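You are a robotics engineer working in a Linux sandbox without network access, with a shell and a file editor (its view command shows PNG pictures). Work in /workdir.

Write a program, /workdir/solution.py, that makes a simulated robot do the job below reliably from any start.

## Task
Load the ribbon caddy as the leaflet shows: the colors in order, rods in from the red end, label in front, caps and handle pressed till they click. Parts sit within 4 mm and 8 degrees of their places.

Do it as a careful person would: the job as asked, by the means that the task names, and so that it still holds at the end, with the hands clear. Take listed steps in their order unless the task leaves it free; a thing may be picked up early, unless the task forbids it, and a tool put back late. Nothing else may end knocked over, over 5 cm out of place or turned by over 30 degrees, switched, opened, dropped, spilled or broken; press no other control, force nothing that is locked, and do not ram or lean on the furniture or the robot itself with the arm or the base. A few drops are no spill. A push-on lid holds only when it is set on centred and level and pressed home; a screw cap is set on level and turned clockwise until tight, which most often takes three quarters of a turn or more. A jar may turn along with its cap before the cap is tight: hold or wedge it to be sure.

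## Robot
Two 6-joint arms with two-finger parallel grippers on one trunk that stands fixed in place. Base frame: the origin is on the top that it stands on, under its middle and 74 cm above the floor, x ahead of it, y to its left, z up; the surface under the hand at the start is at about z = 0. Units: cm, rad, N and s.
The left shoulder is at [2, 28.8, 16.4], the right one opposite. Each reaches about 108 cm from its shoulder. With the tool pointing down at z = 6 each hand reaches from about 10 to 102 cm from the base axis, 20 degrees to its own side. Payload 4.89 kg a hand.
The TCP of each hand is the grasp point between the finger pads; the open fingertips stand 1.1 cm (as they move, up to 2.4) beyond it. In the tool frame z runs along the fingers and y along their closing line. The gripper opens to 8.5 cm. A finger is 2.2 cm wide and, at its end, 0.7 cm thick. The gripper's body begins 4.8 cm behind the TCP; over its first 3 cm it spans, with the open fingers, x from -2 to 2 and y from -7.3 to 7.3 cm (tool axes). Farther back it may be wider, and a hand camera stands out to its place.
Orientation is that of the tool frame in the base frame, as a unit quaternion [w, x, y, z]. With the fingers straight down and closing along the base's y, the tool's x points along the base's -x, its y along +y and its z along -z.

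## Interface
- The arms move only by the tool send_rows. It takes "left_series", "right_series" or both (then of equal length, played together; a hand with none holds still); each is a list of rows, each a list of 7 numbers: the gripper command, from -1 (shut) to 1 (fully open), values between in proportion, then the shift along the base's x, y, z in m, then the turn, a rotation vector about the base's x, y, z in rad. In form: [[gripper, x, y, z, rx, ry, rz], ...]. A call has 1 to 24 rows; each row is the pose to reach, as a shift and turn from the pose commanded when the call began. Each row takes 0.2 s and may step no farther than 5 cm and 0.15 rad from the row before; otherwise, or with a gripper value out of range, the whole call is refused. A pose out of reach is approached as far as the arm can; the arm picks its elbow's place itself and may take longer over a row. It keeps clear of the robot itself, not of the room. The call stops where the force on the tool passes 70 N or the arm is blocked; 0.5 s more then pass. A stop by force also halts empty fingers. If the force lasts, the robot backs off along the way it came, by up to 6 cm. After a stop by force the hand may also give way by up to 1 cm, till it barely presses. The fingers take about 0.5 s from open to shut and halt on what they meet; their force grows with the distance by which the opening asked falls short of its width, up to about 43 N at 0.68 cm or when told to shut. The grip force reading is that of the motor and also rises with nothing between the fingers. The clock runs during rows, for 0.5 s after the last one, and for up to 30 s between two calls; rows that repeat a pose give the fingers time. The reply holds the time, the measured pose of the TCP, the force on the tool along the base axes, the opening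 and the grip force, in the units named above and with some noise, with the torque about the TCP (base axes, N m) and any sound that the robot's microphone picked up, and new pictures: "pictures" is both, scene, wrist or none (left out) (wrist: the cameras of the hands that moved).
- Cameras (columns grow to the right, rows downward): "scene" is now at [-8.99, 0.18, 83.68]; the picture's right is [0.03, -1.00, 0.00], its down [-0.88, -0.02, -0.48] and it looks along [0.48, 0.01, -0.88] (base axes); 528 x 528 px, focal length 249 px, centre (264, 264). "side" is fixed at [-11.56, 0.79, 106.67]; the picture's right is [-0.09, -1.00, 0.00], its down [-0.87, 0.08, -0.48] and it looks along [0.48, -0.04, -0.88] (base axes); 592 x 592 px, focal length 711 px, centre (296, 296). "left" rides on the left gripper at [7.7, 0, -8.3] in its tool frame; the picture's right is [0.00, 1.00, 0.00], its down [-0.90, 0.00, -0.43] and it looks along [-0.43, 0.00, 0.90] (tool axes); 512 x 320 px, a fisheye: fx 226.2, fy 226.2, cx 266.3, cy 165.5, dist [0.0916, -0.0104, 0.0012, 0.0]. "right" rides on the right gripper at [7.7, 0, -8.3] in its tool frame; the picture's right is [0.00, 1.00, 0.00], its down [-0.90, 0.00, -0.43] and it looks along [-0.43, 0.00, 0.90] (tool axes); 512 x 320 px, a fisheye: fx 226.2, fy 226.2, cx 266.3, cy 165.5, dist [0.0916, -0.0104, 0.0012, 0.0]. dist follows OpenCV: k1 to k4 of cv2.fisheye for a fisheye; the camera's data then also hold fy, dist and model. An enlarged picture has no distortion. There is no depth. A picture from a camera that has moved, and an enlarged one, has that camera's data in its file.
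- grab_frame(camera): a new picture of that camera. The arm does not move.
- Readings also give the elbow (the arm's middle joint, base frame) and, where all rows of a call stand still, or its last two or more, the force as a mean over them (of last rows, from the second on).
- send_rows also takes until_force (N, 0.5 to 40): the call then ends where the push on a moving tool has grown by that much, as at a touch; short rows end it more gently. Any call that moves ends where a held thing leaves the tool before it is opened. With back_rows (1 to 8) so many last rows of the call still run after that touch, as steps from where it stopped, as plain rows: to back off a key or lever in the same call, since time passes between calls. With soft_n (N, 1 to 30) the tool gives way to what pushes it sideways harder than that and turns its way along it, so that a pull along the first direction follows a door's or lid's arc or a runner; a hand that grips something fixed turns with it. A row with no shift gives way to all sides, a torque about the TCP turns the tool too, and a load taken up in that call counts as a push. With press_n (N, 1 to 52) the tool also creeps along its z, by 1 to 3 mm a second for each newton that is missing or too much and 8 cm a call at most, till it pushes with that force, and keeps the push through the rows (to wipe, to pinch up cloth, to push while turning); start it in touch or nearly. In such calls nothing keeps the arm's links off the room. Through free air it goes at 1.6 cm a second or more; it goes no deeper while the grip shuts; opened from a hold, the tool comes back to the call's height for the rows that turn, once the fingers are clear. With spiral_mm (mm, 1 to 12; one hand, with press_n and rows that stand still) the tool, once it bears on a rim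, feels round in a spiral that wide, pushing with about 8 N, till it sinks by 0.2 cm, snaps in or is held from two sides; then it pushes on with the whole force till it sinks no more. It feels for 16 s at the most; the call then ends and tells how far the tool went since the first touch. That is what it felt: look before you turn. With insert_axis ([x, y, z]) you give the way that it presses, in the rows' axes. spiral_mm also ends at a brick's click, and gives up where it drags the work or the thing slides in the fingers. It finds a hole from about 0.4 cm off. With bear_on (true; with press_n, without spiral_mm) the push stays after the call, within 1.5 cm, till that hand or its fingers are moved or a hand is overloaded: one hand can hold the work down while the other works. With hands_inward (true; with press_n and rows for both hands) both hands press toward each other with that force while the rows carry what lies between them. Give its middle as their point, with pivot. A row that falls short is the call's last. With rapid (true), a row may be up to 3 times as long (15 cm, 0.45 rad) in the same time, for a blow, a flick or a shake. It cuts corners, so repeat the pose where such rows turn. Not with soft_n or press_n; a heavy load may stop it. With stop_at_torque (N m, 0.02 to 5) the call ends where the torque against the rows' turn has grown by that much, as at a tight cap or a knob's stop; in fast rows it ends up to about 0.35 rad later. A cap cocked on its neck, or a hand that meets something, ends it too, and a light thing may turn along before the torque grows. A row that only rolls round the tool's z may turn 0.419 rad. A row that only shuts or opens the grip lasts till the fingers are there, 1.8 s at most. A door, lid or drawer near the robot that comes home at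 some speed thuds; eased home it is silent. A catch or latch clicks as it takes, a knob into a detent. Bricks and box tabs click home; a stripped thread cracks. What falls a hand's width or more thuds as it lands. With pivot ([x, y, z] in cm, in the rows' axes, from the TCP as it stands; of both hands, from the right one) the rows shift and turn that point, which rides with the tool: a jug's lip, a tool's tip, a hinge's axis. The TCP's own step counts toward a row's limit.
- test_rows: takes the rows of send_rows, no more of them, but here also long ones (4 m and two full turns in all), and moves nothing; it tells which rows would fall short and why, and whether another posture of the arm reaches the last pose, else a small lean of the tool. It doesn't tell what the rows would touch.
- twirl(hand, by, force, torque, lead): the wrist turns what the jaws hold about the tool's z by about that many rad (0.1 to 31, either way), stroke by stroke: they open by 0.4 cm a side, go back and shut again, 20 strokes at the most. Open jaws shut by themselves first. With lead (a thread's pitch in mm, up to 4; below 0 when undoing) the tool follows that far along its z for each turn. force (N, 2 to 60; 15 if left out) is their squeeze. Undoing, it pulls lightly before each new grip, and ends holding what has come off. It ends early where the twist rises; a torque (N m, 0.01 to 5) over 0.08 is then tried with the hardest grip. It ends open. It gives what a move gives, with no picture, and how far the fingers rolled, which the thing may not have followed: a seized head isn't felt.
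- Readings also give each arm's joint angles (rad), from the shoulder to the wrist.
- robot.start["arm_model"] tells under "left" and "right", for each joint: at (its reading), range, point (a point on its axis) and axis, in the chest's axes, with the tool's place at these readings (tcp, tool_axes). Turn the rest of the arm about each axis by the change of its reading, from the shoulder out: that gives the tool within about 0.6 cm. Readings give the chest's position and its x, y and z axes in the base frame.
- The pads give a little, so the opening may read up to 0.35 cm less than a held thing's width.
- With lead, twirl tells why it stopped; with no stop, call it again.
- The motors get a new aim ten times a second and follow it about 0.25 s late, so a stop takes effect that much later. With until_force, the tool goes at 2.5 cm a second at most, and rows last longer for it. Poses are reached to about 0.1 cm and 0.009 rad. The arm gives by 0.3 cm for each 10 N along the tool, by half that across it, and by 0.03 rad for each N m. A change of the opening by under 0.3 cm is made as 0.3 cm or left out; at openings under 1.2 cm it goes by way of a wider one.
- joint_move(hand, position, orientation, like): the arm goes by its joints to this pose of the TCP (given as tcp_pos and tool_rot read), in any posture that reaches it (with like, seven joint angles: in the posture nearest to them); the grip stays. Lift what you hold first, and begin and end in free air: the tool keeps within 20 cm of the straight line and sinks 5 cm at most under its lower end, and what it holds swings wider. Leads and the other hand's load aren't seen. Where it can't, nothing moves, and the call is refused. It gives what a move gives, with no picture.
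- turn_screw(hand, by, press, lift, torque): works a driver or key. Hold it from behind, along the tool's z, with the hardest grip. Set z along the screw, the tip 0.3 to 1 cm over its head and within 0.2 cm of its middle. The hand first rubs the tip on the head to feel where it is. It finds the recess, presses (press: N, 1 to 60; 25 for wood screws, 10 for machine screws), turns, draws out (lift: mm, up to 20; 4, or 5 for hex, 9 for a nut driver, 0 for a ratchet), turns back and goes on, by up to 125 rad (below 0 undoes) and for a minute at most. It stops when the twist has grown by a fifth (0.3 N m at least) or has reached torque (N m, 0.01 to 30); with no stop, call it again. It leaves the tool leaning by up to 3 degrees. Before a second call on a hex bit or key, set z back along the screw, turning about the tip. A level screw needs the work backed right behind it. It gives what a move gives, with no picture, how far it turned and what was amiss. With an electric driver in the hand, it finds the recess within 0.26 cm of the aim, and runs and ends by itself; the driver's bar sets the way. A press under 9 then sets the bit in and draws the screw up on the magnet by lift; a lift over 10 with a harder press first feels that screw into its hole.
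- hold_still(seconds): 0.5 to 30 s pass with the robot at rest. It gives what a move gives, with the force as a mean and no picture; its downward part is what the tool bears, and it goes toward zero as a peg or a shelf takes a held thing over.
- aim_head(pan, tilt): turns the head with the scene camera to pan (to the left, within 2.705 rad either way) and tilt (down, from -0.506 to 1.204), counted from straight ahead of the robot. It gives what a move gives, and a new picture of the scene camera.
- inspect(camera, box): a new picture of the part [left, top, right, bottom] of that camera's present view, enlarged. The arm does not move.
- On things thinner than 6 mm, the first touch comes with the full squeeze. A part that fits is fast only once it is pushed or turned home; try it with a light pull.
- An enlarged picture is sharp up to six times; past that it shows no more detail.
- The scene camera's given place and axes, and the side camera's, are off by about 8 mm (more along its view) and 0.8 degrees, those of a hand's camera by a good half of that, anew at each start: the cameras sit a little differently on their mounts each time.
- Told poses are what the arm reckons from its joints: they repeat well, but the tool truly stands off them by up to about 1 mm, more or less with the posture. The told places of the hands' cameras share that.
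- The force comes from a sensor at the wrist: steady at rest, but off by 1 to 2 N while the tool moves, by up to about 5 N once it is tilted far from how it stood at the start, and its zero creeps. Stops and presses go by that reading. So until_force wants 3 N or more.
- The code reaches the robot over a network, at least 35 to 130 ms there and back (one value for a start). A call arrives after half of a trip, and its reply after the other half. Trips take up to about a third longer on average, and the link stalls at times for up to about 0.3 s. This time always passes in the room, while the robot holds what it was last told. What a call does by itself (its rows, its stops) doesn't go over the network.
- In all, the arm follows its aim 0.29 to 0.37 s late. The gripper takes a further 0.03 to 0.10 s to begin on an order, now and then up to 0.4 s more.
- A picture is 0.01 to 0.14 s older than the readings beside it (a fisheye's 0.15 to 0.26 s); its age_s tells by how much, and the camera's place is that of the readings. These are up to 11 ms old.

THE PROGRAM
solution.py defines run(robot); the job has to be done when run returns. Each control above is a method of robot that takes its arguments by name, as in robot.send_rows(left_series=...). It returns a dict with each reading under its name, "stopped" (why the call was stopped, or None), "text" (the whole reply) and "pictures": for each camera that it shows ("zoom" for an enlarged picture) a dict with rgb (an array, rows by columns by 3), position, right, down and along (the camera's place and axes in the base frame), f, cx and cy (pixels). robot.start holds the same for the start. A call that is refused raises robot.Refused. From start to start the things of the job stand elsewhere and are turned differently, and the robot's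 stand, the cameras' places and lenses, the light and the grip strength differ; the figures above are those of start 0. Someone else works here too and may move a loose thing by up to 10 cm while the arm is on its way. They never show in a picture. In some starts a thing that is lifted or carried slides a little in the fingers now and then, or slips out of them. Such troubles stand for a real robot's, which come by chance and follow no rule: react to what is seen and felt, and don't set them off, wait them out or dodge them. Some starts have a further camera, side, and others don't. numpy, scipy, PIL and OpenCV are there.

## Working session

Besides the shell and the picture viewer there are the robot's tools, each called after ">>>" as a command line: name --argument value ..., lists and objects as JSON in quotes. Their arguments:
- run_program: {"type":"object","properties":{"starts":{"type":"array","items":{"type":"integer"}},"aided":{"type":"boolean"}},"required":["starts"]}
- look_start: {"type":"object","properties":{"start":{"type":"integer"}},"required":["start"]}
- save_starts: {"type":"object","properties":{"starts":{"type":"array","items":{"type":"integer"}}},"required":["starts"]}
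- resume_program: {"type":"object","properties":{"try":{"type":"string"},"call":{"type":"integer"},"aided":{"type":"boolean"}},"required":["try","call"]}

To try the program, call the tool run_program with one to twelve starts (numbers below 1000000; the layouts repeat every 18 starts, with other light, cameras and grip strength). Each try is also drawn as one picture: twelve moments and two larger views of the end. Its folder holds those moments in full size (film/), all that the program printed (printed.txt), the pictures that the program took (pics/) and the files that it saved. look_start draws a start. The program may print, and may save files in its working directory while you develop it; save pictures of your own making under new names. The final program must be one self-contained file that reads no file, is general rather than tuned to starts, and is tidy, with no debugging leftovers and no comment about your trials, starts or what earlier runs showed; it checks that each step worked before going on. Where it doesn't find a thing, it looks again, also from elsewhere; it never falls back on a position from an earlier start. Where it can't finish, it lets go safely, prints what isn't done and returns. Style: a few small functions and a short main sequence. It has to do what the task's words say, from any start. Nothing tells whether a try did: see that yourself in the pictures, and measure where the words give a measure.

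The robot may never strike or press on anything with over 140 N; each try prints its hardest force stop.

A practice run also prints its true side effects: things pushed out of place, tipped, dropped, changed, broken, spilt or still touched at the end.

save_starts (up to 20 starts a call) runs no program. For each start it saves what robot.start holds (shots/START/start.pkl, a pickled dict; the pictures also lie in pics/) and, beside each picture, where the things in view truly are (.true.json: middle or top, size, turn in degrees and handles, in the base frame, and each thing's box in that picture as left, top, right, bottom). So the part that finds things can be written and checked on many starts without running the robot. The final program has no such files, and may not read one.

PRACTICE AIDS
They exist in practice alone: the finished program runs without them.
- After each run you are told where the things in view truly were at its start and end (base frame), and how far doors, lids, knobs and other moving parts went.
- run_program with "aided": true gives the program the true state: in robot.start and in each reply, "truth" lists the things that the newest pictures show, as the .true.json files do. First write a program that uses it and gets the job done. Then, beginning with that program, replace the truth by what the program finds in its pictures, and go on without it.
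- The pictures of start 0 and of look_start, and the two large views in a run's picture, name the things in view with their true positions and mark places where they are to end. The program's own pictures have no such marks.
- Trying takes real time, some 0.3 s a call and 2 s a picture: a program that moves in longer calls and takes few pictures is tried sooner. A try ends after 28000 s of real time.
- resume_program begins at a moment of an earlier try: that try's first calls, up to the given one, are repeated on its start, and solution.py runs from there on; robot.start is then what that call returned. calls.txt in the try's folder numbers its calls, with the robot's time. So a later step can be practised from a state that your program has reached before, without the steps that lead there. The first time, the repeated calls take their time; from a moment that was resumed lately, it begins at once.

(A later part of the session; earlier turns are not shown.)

>>> resume_program --try "042_start111" --call 612 --aided true

```text
start 111: the program crashed; ended at 1337 s after 198 calls; force stops 0; side effects: rc handle is still touched; picture: runs/043_start111/film.png
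truly, at the start (base frame, cm): purple satin reel middle [30.8, -14.4, 1.7], turned -2.0 degrees; blue satin reel middle [33.0, 19.3, 1.7], turned -90.0 degrees; green satin reel middle [16.8, -30.3, 1.4], turned -117.0 degrees; yellow satin reel middle [42.0, 18.8, 1.7], turned -90.0 degrees; black satin reel middle [40.7, -16.7, 1.7], turned -63.0 degrees; white satin reel middle [16.6, 26.9, 1.4], turned -84.0 degrees; pink satin reel middle [19.0, -21.7, 1.7], turned 4.0 degrees; red satin reel middle [36.6, 30.1, 1.7], turned -33.0 degrees; orange satin reel middle [29.7, -28.0, 1.7], turned -44.0 degrees; brown satin reel middle [26.6, 30.8, 1.7], turned -5.0 degrees; red headed rod middle [23.6, 2.1, 2.4], turned -180.0 degrees; red headed rod middle [20.0, 2.1, 2.4], turned -180.0 degrees; caddy label middle [23.0, -15.2, 2.8], turned -90.0 degrees; white rod cap middle [23.0, 17.3, 1.6], turned -90.0 degrees; white rod cap middle [23.0, 21.8, 1.6], turned -90.0 degrees; caddy handle middle [44.7, 2.3, 1.5], turned -90.0 degrees
truly, at the end (base frame, cm): purple satin reel middle [38.6, 8.7, 4.6], turned -1.0 degrees; blue satin reel middle [38.6, 5.3, 4.6], turned 179.0 degrees; green satin reel middle [38.5, 2.0, 4.6], turned 179.0 degrees; yellow satin reel middle [38.4, -1.2, 4.6], turned 179.0 degrees; black satin reel middle [38.4, -4.5, 4.6], turned -1.0 degrees; white satin reel middle [31.0, 8.8, 4.6], turned -1.0 degrees; pink satin reel middle [31.0, 5.4, 4.6], turned 179.0 degrees; red satin reel middle [30.9, 2.1, 4.6], turned -1.0 degrees; orange satin reel middle [30.8, -1.1, 4.6], turned -1.0 degrees; brown satin reel middle [30.8, -4.4, 4.6], turned -1.0 degrees; red headed rod middle [38.5, 1.8, 4.5], turned 179.0 degrees; red headed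 rod middle [30.9, 1.9, 4.5], turned 179.0 degrees; caddy label middle [23.0, -15.2, 2.8], turned -90.0 degrees; white rod cap middle [31.1, 12.9, 4.5], turned 179.0 degrees; white rod cap middle [38.7, 12.8, 4.5], turned 179.0 degrees; caddy handle middle [43.2, 36.9, 22.3], turned -1.0 degrees
handle [622]   [622] stopped stopped in row 3 (right hand): it sank and bears again, or is held from two sides; the commanded pose is now the measured one
handle [643] Trying again: the handle does not click.
handle [702] Trying again: the left hand finds no free way.
handle [718] Trying again: the left hand finds no free way.
handle [734] Trying again: the left hand finds no free way.
handle [750] Trying again: the left hand finds no free way.
handle [766] Trying again: the left hand finds no free way.
Traceback (most recent call last):
  File "solution.py", line 1749, in run
    persist(b,seat_one,seat_handle,[b.handle]); withdraw(b)
    ~~~~~~~^^^^^^^^^^^^^^^^^^^^^^^^^^^^^^^^^^^
  File "solution.py", line 1722, in persist
    _mark(b,(a[1][0].name+(str(sum(p.seated for p in a[1])) if len(a[1])>1 else '')) if a else 'stock'); return _persist(b,step,*a)
                                                                                                                ~~~~~~~~^^^^^^^^^^^
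  File "solution.py", line 1617, in persist
    raise Trouble("a step failed six times")
<run_path>.Trouble: a step failed six times
```

```bash
cd /workdir && ls && wc -l src/*.py && cat build.sh && cat src/k_top.py
```

```text
build.sh
dev
pics
runs
shots
solution.py
src
start0
tmp
  199 src/a_geometry.py
   96 src/b_parts.py
  163 src/c_vision.py
  211 src/d_hand.py
  130 src/e_parts.py
  192 src/f_bench.py
  222 src/g_taking.py
   55 src/h_reels.py
  111 src/i_rods.py
   87 src/j_caps.py
   98 src/k_top.py
   83 src/z_main.py
 1647 total
#!/bin/bash
cd /workdir; cat src/*.py > solution.py
if [ -n "$1" ]; then cat dev/hooks.py "$@" >> solution.py; fi
python3 -c "import ast;ast.parse(open('solution.py').read())"
# ---------------------------------------------------------------- handle and label

def crosswise(hand, pose):
    """The sites on a part that lies along its y from which the hand reaches down and closes across it."""
    ends = sorted((pose[:3, 1], -pose[:3, 1]), key=lambda end: -end[1] * hand.side)
    return [pointing(-Z, end, pose[:3, 3]) for end in ends]


def handle_grips(hand, pose):
    """The ways to take the handle, the fingertips above the mat: by its middle or, in a tight spot, near an end."""
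    middle_rolls = (0, 10, -10) if pose[2, 3] > MAT_TOP + 0.3 else (0,)
    for offset, opening, rolls in ((0, 2.6, middle_rolls), (6.5, 2.1, (0, 3, -3))):
        for roll, site in itertools.product(rolls, crosswise(hand, pose)):
            depth = pose[2, 3] - MAT_TOP - 0.1 - abs(roll) / 35
            yield Grip(pinch(site @ shift(-offset * X) @ turn(X, roll), 0, 1.6, depth), 1.6, opening)


def label_grips(hand, pose):
    for lean in (0, 15, -15):
        for site in crosswise(hand, pose @ shift(1.7 * Z)):
            yield Grip(pinch(site, lean, 0.2, 1), 0.2, 2)


def turn_over(bench, giver, heading):
    """Gives the handle a quarter turn about its length by passing it to the other hand, and lays it down.

    With heading -1 it is laid down end for end, so that the next quarter turn goes on the same way round.
    """
    rolled = turn(X, -45 * giver.side) @ DOWN
    bench.travel(giver, *(bench.caddy @ shift([x, 0, z]) @ rolled for x in (4, 8) for z in (18, 22)), margin=2)
    site = placed(turn(X, 90 * giver.side) @ giver.pose, apply(giver.pose, [5.5, 0, giver.grip[2, 3]]))
    taker = pass_on(bench, giver, Grip(pinch(site, 0, 1.6, 0.45), 1.55, 3.2))
    lay_down(bench, taker, attitude(-90 * heading * taker.side, 0))


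def take_handle(bench, handle):
    """Takes the upright handle from straight above. Where it can't be had so, it is first turned or moved."""
    for _ in range(5):
        hand = take(bench, handle, handle_grips)
        on_its_side = hand.fingers(0) < 1.5
        if on_its_side or handle.upside_down:
            turn_over(bench, hand, 1 if on_its_side else -1)
            handle.upside_down = False
        elif angle(hand.picked_at[:3, 2], -Z) > 3 or abs(hand.grip[0, 3]) > 1:
            set_down(bench, hand, elsewhere=True)
        else:
            hand.grip = pointing(-Z, Y, hand.grip[:3, 3])
            return hand
    raise Trouble("the handle does not lie right")


def bring_over(bench, hand, spot):
    """Brings the held part above its opening at a spot of the caddy; gives its seat."""
    bench.park(bench.other(hand))
    seat = hand.caddy @ shift(spot) @ turn(Z, 0 if (hand.pose @ hand.grip)[1, 1] > 0 else 180)
    bench.travel(hand, seat @ shift(4 * Z) @ inv(hand.grip))
    check_load(hand, 0.003)
    return seat


def seat_handle(bench, handle):
    """Presses the handle into its notches. Where it goes down without a click, it is upside down."""
    bench.park(bench.left)
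    relocate(bench, bench.right)
    hand, clicks = take_handle(bench, handle), bench.clicks
    with or_put_back(bench, hand):
        seat = bring_over(bench, hand, [0, 0, NOTCH_FLOOR + 0.7])
        goals = [seat @ shift(aside + 0.6 * Z) @ inv(hand.grip) for aside in around(0.2, 2)]
        feel_in(hand, goals, -hand.grip[:3, 2], 0.25, 7, 0.9)
        press(bench, {hand: -Z}, 22)
        if bench.clicks == clicks:
            hand.wiggle_down(22, 3)
        if bench.clicks == clicks:
            press(bench, {hand: -Z}, 32)
        if bench.clicks == clicks:
            handle.upside_down = (inv(seat) @ hand.pose @ hand.grip)[2, 3] < 0.2
            hand.lift(4)
            raise Trouble("the handle does not click")
    hand.release(3)
    handle.pose, handle.seated = seat, True
    hand.lift(5)


def seat_label(bench, label):
    bench.park(bench.left)
    relocate(bench, bench.right)
    hand = take(bench, label, label_grips, bench.right)
    seat = bring_over(bench, hand, [SLOT_X, 0, 2.9])
    hand.move(*(seat @ shift(height * Z) @ inv(hand.grip) for height in (4, 1.5)))
    hand.wiggle_down(6, 4)
    if (inv(seat) @ hand.pose @ hand.grip)[2, 3] > 0.5:
        hand.lift(3)
        raise Trouble("the label does not go in")
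    hand.release(1.3)
    hand.lift(5)
    check_seat(hand, label, LABEL, seat, shows_card)
```

```bash
cd /workdir && cat src/a_geometry.py src/b_parts.py src/d_hand.py
```

```text
"""Loads the ribbon caddy: reels, rods, caps, handle and label, in the leaflet's order.

Lengths are in cm and poses are 4 x 4 matrices. The caddy's frame has its origin on the table
under the caddy's middle, x toward its back, y toward its white end and z up.
"""
import contextlib
import itertools
import math
from collections import namedtuple

import cv2
import numpy as np
from numpy.linalg import inv, norm
from scipy.optimize import least_squares
from scipy.spatial.distance import cdist
from scipy.spatial.transform import Rotation

X, Y, Z = np.eye(3)
SAME = np.eye(4)


class Trouble(Exception):
    """A step did not go as it should."""


class NoWay(Trouble):
    """A pose can't be reached through free air."""


# ---------------------------------------------------------------- poses

def unit(vector):
    return np.asarray(vector, float) / norm(vector, axis=-1, keepdims=True)


def frame(axes, origin=(0, 0, 0)):
    pose = np.eye(4)
    pose[:3, :3], pose[:3, 3] = axes, origin
    return pose


def shift(vector):
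    return frame(np.eye(3), vector)


def turn(axis, degrees):
    return frame(Rotation.from_rotvec(unit(axis) * math.radians(degrees)).as_matrix())


def twist(motion):
    """The pose for a shift and a rotation vector, six numbers in all."""
    return frame(cv2.Rodrigues(np.array(motion[3:], float))[0], motion[:3])


def rotvec(pose):
    return Rotation.from_matrix(pose[:3, :3]).as_rotvec()


def apply(pose, points):
    return np.asarray(points, float) @ pose[:3, :3].T + pose[:3, 3]


def placed(pose, origin):
    """The same axes at another origin."""
    return frame(pose[:3, :3], origin)


def raised(pose, height):
    return placed(pose, [*pose[:2, 3], max(height, pose[2, 3])])


def apart(a, b):
    return norm(a[:3, 3] - b[:3, 3])


def pointing(z, x, origin=(0, 0, 0)):
    """The pose with this z axis and its x axis as near to x as can be."""
    y = unit(np.cross(z, x))
    return frame(np.column_stack([np.cross(y, unit(z)), y, unit(z)]), origin)


def angle(a, b):
    return math.degrees(math.acos(np.clip(unit(a) @ unit(b), -1, 1)))


# ---------------------------------------------------------------- shapes

Solid = namedtuple("Solid", "pose half round")


def box(x, y, z):
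    spans = np.array([x, y, z], float)
    return Solid(shift(spans.mean(1)), np.ptp(spans, axis=1) / 2, False)


def cylinder(radius, z0, z1):
    return Solid(shift([0, 0, (z0 + z1) / 2]), np.array([radius, radius, abs(z1 - z0) / 2]), True)


def moved(solids, pose):
    return [solid._replace(pose=pose @ solid.pose) for solid in solids]


def skin(solids):
    """Points all over these solids' bounding boxes."""
    clouds = []
    for pose, half, _ in solids:
        marks = [np.linspace(-1, 1, int(min(2.5 + 2 * size, 8))) for size in half]
        grid = np.stack(np.meshgrid(*marks), -1).reshape(-1, 3)
        clouds.append(apply(pose, grid[np.abs(grid).max(1) == 1] * half))
    return np.vstack(clouds)


def clearance(solids, points):
    """Each point's distance from the nearest solid, negative inside one."""
    nearest = np.full(points.shape[:-1], 99.0)
    for pose, half, is_round in solids:
        local = np.abs((points - pose[:3, 3]) @ pose[:3, :3])
        if is_round:
            local[..., 0], local[..., 1] = np.hypot(local[..., 0], local[..., 1]), 0
        excess = local - half
        nearest = np.minimum(nearest, norm(np.maximum(excess, 0), axis=-1) + np.minimum(excess.max(-1), 0))
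    return nearest


def gap(solids, points):
    """The least distance between these solids and points, or 3 if it is more."""
    ranges = cdist([solid.pose[:3, 3] for solid in solids], points).min(1)
    return min(3, clearance([solid for solid, to in zip(solids, ranges) if to < norm(solid.half) + 3], points).min())


def hidden(solids, points, eye):
    """Which points a solid hides from the eye."""
    result = np.zeros(len(points), bool)
    for pose, half, is_round in solids:
        start = (points - pose[:3, 3]) @ pose[:3, :3]
        ray = (eye - points) @ pose[:3, :3] + 1e-9
        ends = np.stack([(side * (half - 0.02) - start) / ray for side in (-1, 1)])
        enter, leave = np.maximum(ends.min(0).max(1), 0), np.minimum(ends.max(0).min(1), 1)
        if is_round:
            nearest = -(start * ray)[:, :2].sum(1) / (ray * ray)[:, :2].sum(1)
            closest = start + np.clip(nearest, enter, leave)[:, None] * ray
            leave[norm(closest[:, :2], axis=1) > half[0] - 0.02] = -1
        result |= enter < leave
    return result


def ring(radius, z):
    turns = np.linspace(0, 2 * np.pi, 97)
    return np.column_stack([radius * np.cos(turns), radius * np.sin(turns), np.full(97, z)])


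def prism(profile, y0, y1):
    """The edges of an (x, z) profile drawn out along y."""
    faces = [np.array([(x, y, z) for x, z in [*profile, profile[0]]]) for y in (y0, y1)]
    return faces + [np.array(pair) for pair in zip(faces[0][1:], faces[1][1:])]


def box_edges(x, y, z):
    return prism([(x[0], z[0]), (x[1], z[0]), (x[1], z[1]), (x[0], z[1])], *y)


def along(paths, pitch):
    """Evenly spread points on these paths, and the paths' directions there."""
    points, tangents = [], []
    for path in paths:
        steps = np.diff(path, axis=0)
        marks = np.r_[0, np.cumsum(norm(steps, axis=1))]
        count = math.ceil(marks[-1] / pitch)
        stations = (np.arange(count) + 0.5) * marks[-1] / count
        points.append(np.column_stack([np.interp(stations, marks, column) for column in path.T]))
        tangents.append(unit(steps)[np.searchsorted(marks, stations) - 1])
    return np.vstack(points), np.vstack(tangents)


class Shape:
    """A thing's solids and the edges that show in a picture of it. Round solids lie on its z axis."""

    def __init__(self, solids, edges, pitch):
        self.solids, self.pitch = solids, pitch
        self.points, self.tangents = along(edges, pitch)
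        self.middle = (self.points.min(0) + self.points.max(0)) / 2

    def outline(self, eye):
        """The points and directions of the edges and flanks that are seen from the eye."""
        flanks = []
        for pose, half, is_round in self.solids:
            if is_round and norm(eye[:2]) > 1.2 * half[0]:
                for side in (-1, 1):
                    bearing = math.atan2(eye[1], eye[0]) + side * math.acos(half[0] / norm(eye[:2]))
                    x, y = half[0] * math.cos(bearing), half[0] * math.sin(bearing)
                    flanks.append(apply(pose, [(x, y, -half[2]), (x, y, half[2])]))
        points, tangents = self.points, self.tangents
        if flanks:
            points, tangents = (np.vstack(pair) for pair in zip((points, tangents), along(flanks, self.pitch)))
        seen = ~hidden(self.solids, points, eye)
        return points[seen], tangents[seen]


# ---------------------------------------------------------------- the kit

MAT_TOP = 0.8
WALL_IN, WALL_OUT, WALL_TOP = 8.85, 9.85, 6.2
POST_TOP, NOTCH_FLOOR = 11.4, 10.0
ROW_X, ROD_Z, POCKET_PITCH = 3.8, 4.6, 3.3
SLOT_X, SLOT_TOP = -7.8, 2.4
HEAD_HALF, ROD_TIP = 0.8, 21.6
ROD_HOME = -WALL_OUT - HEAD_HALF
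ALONG_ROW = turn(X, -90)

# The leaflet's rows, each from the red end to the white one.
BACK_ROW = ("black", "yellow", "green", "blue", "purple")
FRONT_ROW = ("brown", "orange", "red", "pink", "white")


def caddy_shape():
    half = [(7.2, 1.8), (7.2, WALL_TOP), (1.6, WALL_TOP), (1.6, POST_TOP), (0.58, POST_TOP),
            (0.43, POST_TOP - 0.15), (0.43, NOTCH_FLOOR)]
    profile = half + [(-x, z) for x, z in reversed(half)]
    holder = ((-8.4, -7.2), (-3.4, 3.4), (MAT_TOP, SLOT_TOP))
    solids = [box((-7.2, 7.2), (-WALL_OUT, WALL_OUT), (MAT_TOP, 1.8)), box(*holder)]
    edges = box_edges(*holder)
    edges += [np.array([(SLOT_X + x, y, SLOT_TOP) for y in (-2.85, 2.85)]) for x in (-0.15, 0.15)]
    for side in (-1, 1):
        wall = (side * WALL_IN, side * WALL_OUT)
        solids += [box((-7.2, 7.2), wall, (1.7, WALL_TOP)), box((-1.6, 1.6), wall, (6, NOTCH_FLOOR)),
                   box((0.43, 1.6), wall, (9.8, POST_TOP)), box((-1.6, -0.43), wall, (9.8, POST_TOP)),
                   box((side * 1.6, side * 6), (-8.7, 8.7), (1.7, 3.1))]
        edges += prism(profile, *wall)
        edges += [apply(shift([x, y, ROD_Z]) @ ALONG_ROW, ring(0.5, 0)) for x in (-ROW_X, ROW_X) for y in wall]
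    return Shape(solids, edges, 0.4)


def handle_shape():
    """Only the ends of the handle have edges sharp enough to measure by."""
    edges = []
    for end in (-1, 1):
        edges += box_edges((-0.4, 0.4), (8.75 * end, WALL_OUT * end), (-0.7, 0.7))[1:]
        edges += [np.array([(x, y * end, z) for y in (6.7, 8.5)]) for x in (-0.81, 0.81) for z in (-0.5, 0.5)]
        edges += [np.array([(x, 8.72 * end, z) for x in (-0.6, 0.6)]) for z in (-0.55, 0.55)]
    return Shape([box((-0.81, 0.81), (-8.72, 8.72), (-0.55, 0.55)),
                  box((-0.4, 0.4), (-WALL_OUT, WALL_OUT), (-0.7, 0.7))], edges, 0.06)


CADDY = caddy_shape()
HANDLE = handle_shape()
CARD, CARD_STAND = ((-0.1, 0.1), (-2.8, 2.8), (-1.7, 1.7)), ((-0.9, 0.9), (-3.4, 3.4), (-2, -0.8))
CARD_TOP = np.linspace([0, -2.5, 1.7], [0, 2.5, 1.7])
LABEL = Shape([box(*CARD)], box_edges(*CARD), 0.1)
LABEL_CORNERS = Shape(LABEL.solids, [np.array([(x, y, z) for x in CARD[0]]) for y in CARD[1] for z in CARD[2]], 0.01)
STANDING_LABEL = Shape([box(*CARD), box(*CARD_STAND)], box_edges(*CARD) + box_edges(*CARD_STAND), 0.15)
REEL = Shape([cylinder(2.5, 0.72, 0.9), cylinder(2.5, -0.9, -0.72), cylinder(2.3, -0.72, 0.72)],
             [ring(radius, z * side) for radius, z in ((0.8, 0.9), (1.25, 0.9), (2.25, 0.9), (2.5, 0.9), (2.5, 0.72))
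              for side in (-1, 1)], 0.25)
ROD = Shape([cylinder(1.0, -0.5, HEAD_HALF), cylinder(0.4, HEAD_HALF, ROD_TIP - 0.3)],
            [ring(0.72, -HEAD_HALF), ring(1.0, -0.5), ring(1.0, HEAD_HALF), ring(0.25, ROD_TIP)], 0.15)
ROD_HEAD = Shape(ROD.solids[:1], [ring(0.72, -HEAD_HALF), ring(1.0, -0.5), ring(1.0, HEAD_HALF)], 0.1)
ROD_END = Shape([cylinder(0.39, -4, -0.3)], [ring(0.39, -0.3)], 0.05)
ROD_STUB = Shape([cylinder(0.39, -1, -0.3)], [ring(0.39, -0.3), ring(0.27, 0)], 0.04)
ROD_STANDS = [box((-1.6, 0), (-1.1, 1.1), (z - 0.5, z + 0.5)) for z in (4.25, 17.05)]
HOLE = Shape([], [ring(0.5, 0)], 0.04)
CAP = Shape([cylinder(1.0, -0.8, 0.55)], [ring(0.94, -0.8), ring(0.97, 0.62)], 0.1)
LEAFLET = Shape([box((0.1, 12), (-21, 21), (0, 30))], prism([(0, 0), (0, 30)], -21, 21), 1.0)
WALLS = [box((35, 60), (-150, 150), (0, 150)), box((-100, 60), (65.5, 90), (0, 150))]
MAST = box((-12, 6), (-4, 4), (0, 100))


def fingertip(opening):
    """How far the fingertips stand beyond the TCP."""
    return 1.06 + 5.715 * (math.sqrt(1 - ((opening / 2 - 0.53) / 5.715) ** 2) - 0.759)


def gripper(opening):
    """The hand in the tool frame: pads, fingers, knuckles, body, wrist and camera."""
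    tip, pad = fingertip(opening), opening / 2
    spans = [((-2, 2), (-5.6 - pad * 0.4, 5.6 + pad * 0.4), (-7.8, -4.8)), ((-3.6, 3.6), (-3.9, 3.9), (-17, -7.8)),
             ((-6, 6), (-6, 6), (-31, -17)), ((6, 10.5), (-2, 2), (-12, -7.6))]
    for side in (-1, 1):
        spans += [((-width, width), (side * pad, side * (pad + thickness)), z)
                  for width, thickness, z in ((1.1, 0.7, (tip - 3.75, tip)), (1.1, 1.2, (tip - 4.6, tip - 1.3)),
                                              (1.75, 3.2, (-4.8, tip - 4.5)))]
    return [box(*span) for span in spans]


def pinch(site, lean, width, depth):
    """The tool's pose for gripping at a site whose z is the way in, y the closing line and x the camera's side.

    The hand leans toward its camera by lean degrees, and its pads reach depth beyond the site's origin.
    """
    sine, cosine = math.sin(math.radians(lean)), math.cos(math.radians(lean))
    x = (1.1 - depth * abs(sine)) * np.clip(lean / 45, -1, 1)
    z = fingertip(width) + (1.1 * abs(sine) - depth - x * sine) / cosine
    return site @ turn(Y, -lean) @ shift([-x, 0, -z])


# ---------------------------------------------------------------- the robot

DOWN = frame(np.diag([-1, 1, -1]))
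FULL_OPENING, WRIST = 8.52, 24.2
JOINT_RADII = np.array([8.5, 8.5, 7, 7])


def attitude(yaw, lean):
    """The tool's axes, turned from straight down by yaw and leaning toward the camera's side."""
    return turn(Z, yaw) @ DOWN @ turn(Y, -lean)


def camera_pose(picture):
    return pointing(picture["along"], picture["right"], picture["position"])


def between(start, end, share):
    """A pose on the way from start to end; the turn never winds the wrist the long way round."""
    first, last = rotvec(start @ DOWN), rotvec(end @ DOWN)
    origin = start[:3, 3] + share * (end[:3, 3] - start[:3, 3])
    return placed(twist([0, 0, 0, *(first + share * (last - first))]) @ DOWN, origin)


def steps(route, stride, swing=0.14):
    """The poses along a route, at most stride cm and swing rad apart."""
    poses = []
    for start, end in itertools.pairwise(route):
        turning = norm(rotvec(end @ DOWN) - rotvec(start @ DOWN))
        count = max(1, math.ceil(max(apart(start, end) / stride, turning / swing)))
        poses += [between(start, end, (index + 1) / count) for index in range(count)]
    return poses


class Arm:
    """An arm's chain of joints."""

    def __init__(self, model, chest):
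        self.at, self.limits = np.array(model["at"]), np.transpose(model["range"])
        self.points, self.axes = apply(chest, model["point"]), np.array(model["axis"]) @ chest[:3, :3].T
        self.tool = chest @ frame(np.transpose(model["tool_axes"]), model["tcp"])
        wrist = apply(self.tool, -WRIST * Z)
        self.offset = self.axes[1] @ (wrist - self.points[0])
        self.link = unit(np.cross(self.axes[1], self.tool[:3, 2])) @ (wrist - self.points[5])

    def stance(self, angles):
        """The tool's pose and the joints' points and axes at these angles."""
        pose, points, axes = SAME, [], []
        for point, axis, change in zip(self.points, self.axes, angles - self.at):
            points.append(apply(pose, point))
            axes.append(pose[:3, :3] @ axis)
            pose = pose @ twist([*point, *(axis * change)]) @ shift(-point)
        return pose @ self.tool, np.array(points), np.array(axes)

    def cramped(self, pose):
        """Whether this pose of the tool puts the wrist too close to the shoulder."""
        wrist = apply(pose, -WRIST * Z) - self.points[0]
        if norm(wrist[:2]) < 18:
            return True
        bearing = math.atan2(wrist[1], wrist[0]) + math.acos(self.offset / norm(wrist[:2]))
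        hinge = np.array([math.cos(bearing), math.sin(bearing), 0])
        return norm(np.cross(wrist - self.link * unit(np.cross(hinge, pose[:3, 2])), hinge)) < 15.4

    def sweep(self, angles, poses):
        """Where the elbow and the wrist pass as the tool follows these poses; None if it can't."""
        if any(self.cramped(pose) for pose in poses[2:]):
            return None
        passed = []
        for pose in poses:
            for _ in range(6):
                tool, points, axes = self.stance(angles)
                miss = np.r_[(pose - tool)[:3, 3] / 30, rotvec(pose @ inv(tool))]
                if norm(miss) < 0.01:
                    break
                rates = np.hstack([np.cross(axes, tool[:3, 3] - points) / 30, axes]).T
                angles = np.clip(angles + np.linalg.lstsq(rates, miss, rcond=0.02)[0], *(0.98 * self.limits))
            else:
                return None
            passed.append([points[3] + axes[3] * (axes[3] @ (points[1] - points[3])), *points[3:6]])
        return np.array(passed)


class Camera:
    """One of the robot's cameras, with the correction that its told pose needs and the colour that it gives white."""

    def __init__(self, bench, name):
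        self.bench, self.name, self.correction, self.white = bench, name, SAME, 1
        self.first = bench.robot.start["pictures"][name]

    def told_pose(self):
        return camera_pose(self.first)

    def look(self, point, span, blockers=()):
        """An enlarged view that takes in span cm around a point."""
        local, lens = apply(inv(self.told_pose() @ self.correction), point), self.first
        off_axis, aside = math.radians(angle(local, Z)), unit(local[:2] + 1e-9)
        radius = off_axis * (1 + lens["dist"][0] * off_axis ** 2) if "dist" in lens else math.tan(off_axis)
        size = np.array(lens["rgb"].shape[1::-1])
        half = int(np.clip(lens["f"] * math.atan(span / 2 / norm(local)), size[0] / 12, size[1] / 2))
        x, y = np.clip([lens["cx"], lens["cy"]] + lens["f"] * radius * aside, half, size - half).astype(int).tolist()
        reply = self.bench.call("inspect", camera=self.name, box=[x - half, y - half, x + half, y + half])
        picture = reply["pictures"]["zoom"]
        blockers = [solid for hand in self.bench.hands for solid in hand.solids()] + list(blockers)
        return View(picture["rgb"], camera_pose(picture) @ self.correction, picture["f"],
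                    (picture["cx"] - 0.5, picture["cy"] - 0.5), blockers, self.white)


class Hand(Camera):
    """An arm with its gripper and camera.

    Side is 1 for the left one and -1 for the right one. The hub is a place where the hand can turn freely.
    """

    def __init__(self, bench, name, side):
        super().__init__(bench, name)
        self.side, self.hub, self.width, self.caddy = side, np.array([40, 17 * side, 14]), FULL_OPENING, None
        self.load, self.grip, self.held_width, self.picked_at = None, SAME, 0, None
        chest = frame(np.transpose(bench.readings["chest axes"]), bench.readings["chest position"])
        self.arm = Arm(bench.readings["arm_model"][name], chest)
        self.mount = inv(self.pose) @ camera_pose(self.first)

    def reading(self, name):
        return self.bench.readings[f"{self.name}_{name}"]

    @property
    def pose(self):
        return frame(Rotation.from_quat(np.roll(self.reading("tool_rot"), -1)).as_matrix(), self.reading("tcp_pos"))

    def told_pose(self):
        return self.pose @ self.mount

    def solids(self):
        return moved(gripper(self.reading("opening")), self.pose)

    def bulk(self, width):
        """Points all over the hand and what it holds, in the tool's frame."""
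        return skin(gripper(width) + (moved(self.load.kind.bare.solids, self.grip) if self.load else []))

    def series(self, poses):
        here, turned, rows = self.pose, np.zeros(3), []
        for pose in poses:
            short = rotvec(pose @ inv(here))
            turned = short if norm(short - turned) < np.pi else short - 2 * np.pi * unit(short)
            rows.append([2 * self.width / FULL_OPENING - 1, *((pose - here)[:3, 3] / 100).tolist(), *turned.tolist()])
        return {f"{self.name}_series": rows}

    def reaches(self, route, solids):
        """Whether the arm can follow a route and keep its joints off these solids and the robot."""
        joints = self.arm.sweep(np.array(self.reading("joint angles")), [self.pose, *steps([self.pose, *route], 4)])
        if joints is None:
            return False
        gaps = clearance(solids, joints)
        if (gaps < np.minimum(JOINT_RADII, gaps[0] - 0.3)).any():
            return False
        rows = self.series(steps([self.pose, *route], 25, 0.7))
        return "fall short" not in self.bench.call("test_rows", **rows)["text"]

    def move(self, *route, stride=3.5, **options):
        """Follows the route, resting briefly at each corner. With until_force it tells whether it ended at a touch."""
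        poses = steps([self.pose, *np.repeat(route, 2, axis=0)], stride)
        for index in range(0, len(poses), 21):
            batch = poses[index:index + 21]
            stopped = self.bench.call("send_rows", **self.series(batch), **options)["stopped"]
            if stopped and "as much as was asked" in stopped:
                return True
            if stopped or apart(self.pose, batch[-1]) > 1:
                raise Trouble(f"the {self.name} hand was stopped: {stopped or 'it fell short'}")
        return False

    def fingers(self, width):
        self.width = width
        self.bench.call("send_rows", **self.series([self.pose]))
        return self.reading("opening")

    def back_off(self, distance):
        self.move(self.pose @ shift(-distance * Z))

    def lift(self, distance):
        self.move(shift(distance * Z) @ self.pose)

    def push(self, goal, force=4):
        """Moves toward a goal until it meets this force; gives the distance that is left."""
        way = unit((goal - self.pose)[:3, 3])
        self.move(goal, stride=0.5, until_force=force)
        return (goal - self.pose)[:3, 3] @ way

    def wiggle_down(self, force, spiral):
        """Feels for an opening in a spiral this many mm wide, and pushes down into it with this force."""
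        self.bench.call("send_rows", **self.series([self.pose] * 3), press_n=force, spiral_mm=spiral,
                        insert_axis=[0, 0, -1])

    def grasp(self, part, pose, width):
        """Shuts on a part that is this wide and lies at this pose."""
        before = self.width
        if not width - 0.45 < self.fingers(0) < width + 0.4:
            self.fingers(before)
            raise Trouble(f"the {self.name} hand missed the {part.name}")
        self.load, self.grip, self.held_width, part.pose = part, inv(self.pose) @ pose, width, None
        self.grip[1, 3], self.picked_at = 0, self.pose

    def release(self, opening):
        part, self.load = self.load, None
        part.pose = self.pose @ self.grip
        part.place = apply(part.pose, part.kind.shape.middle)
        self.fingers(opening)

    def viewpoint(self, point, axes, distance):
        """The tool's pose with these axes from which the camera sees a point clear of the fingers."""
        sight = self.mount[:3, 3] + distance * unit(Z - 0.23 * X)
        return placed(axes, point - axes[:3, :3] @ sight)
```

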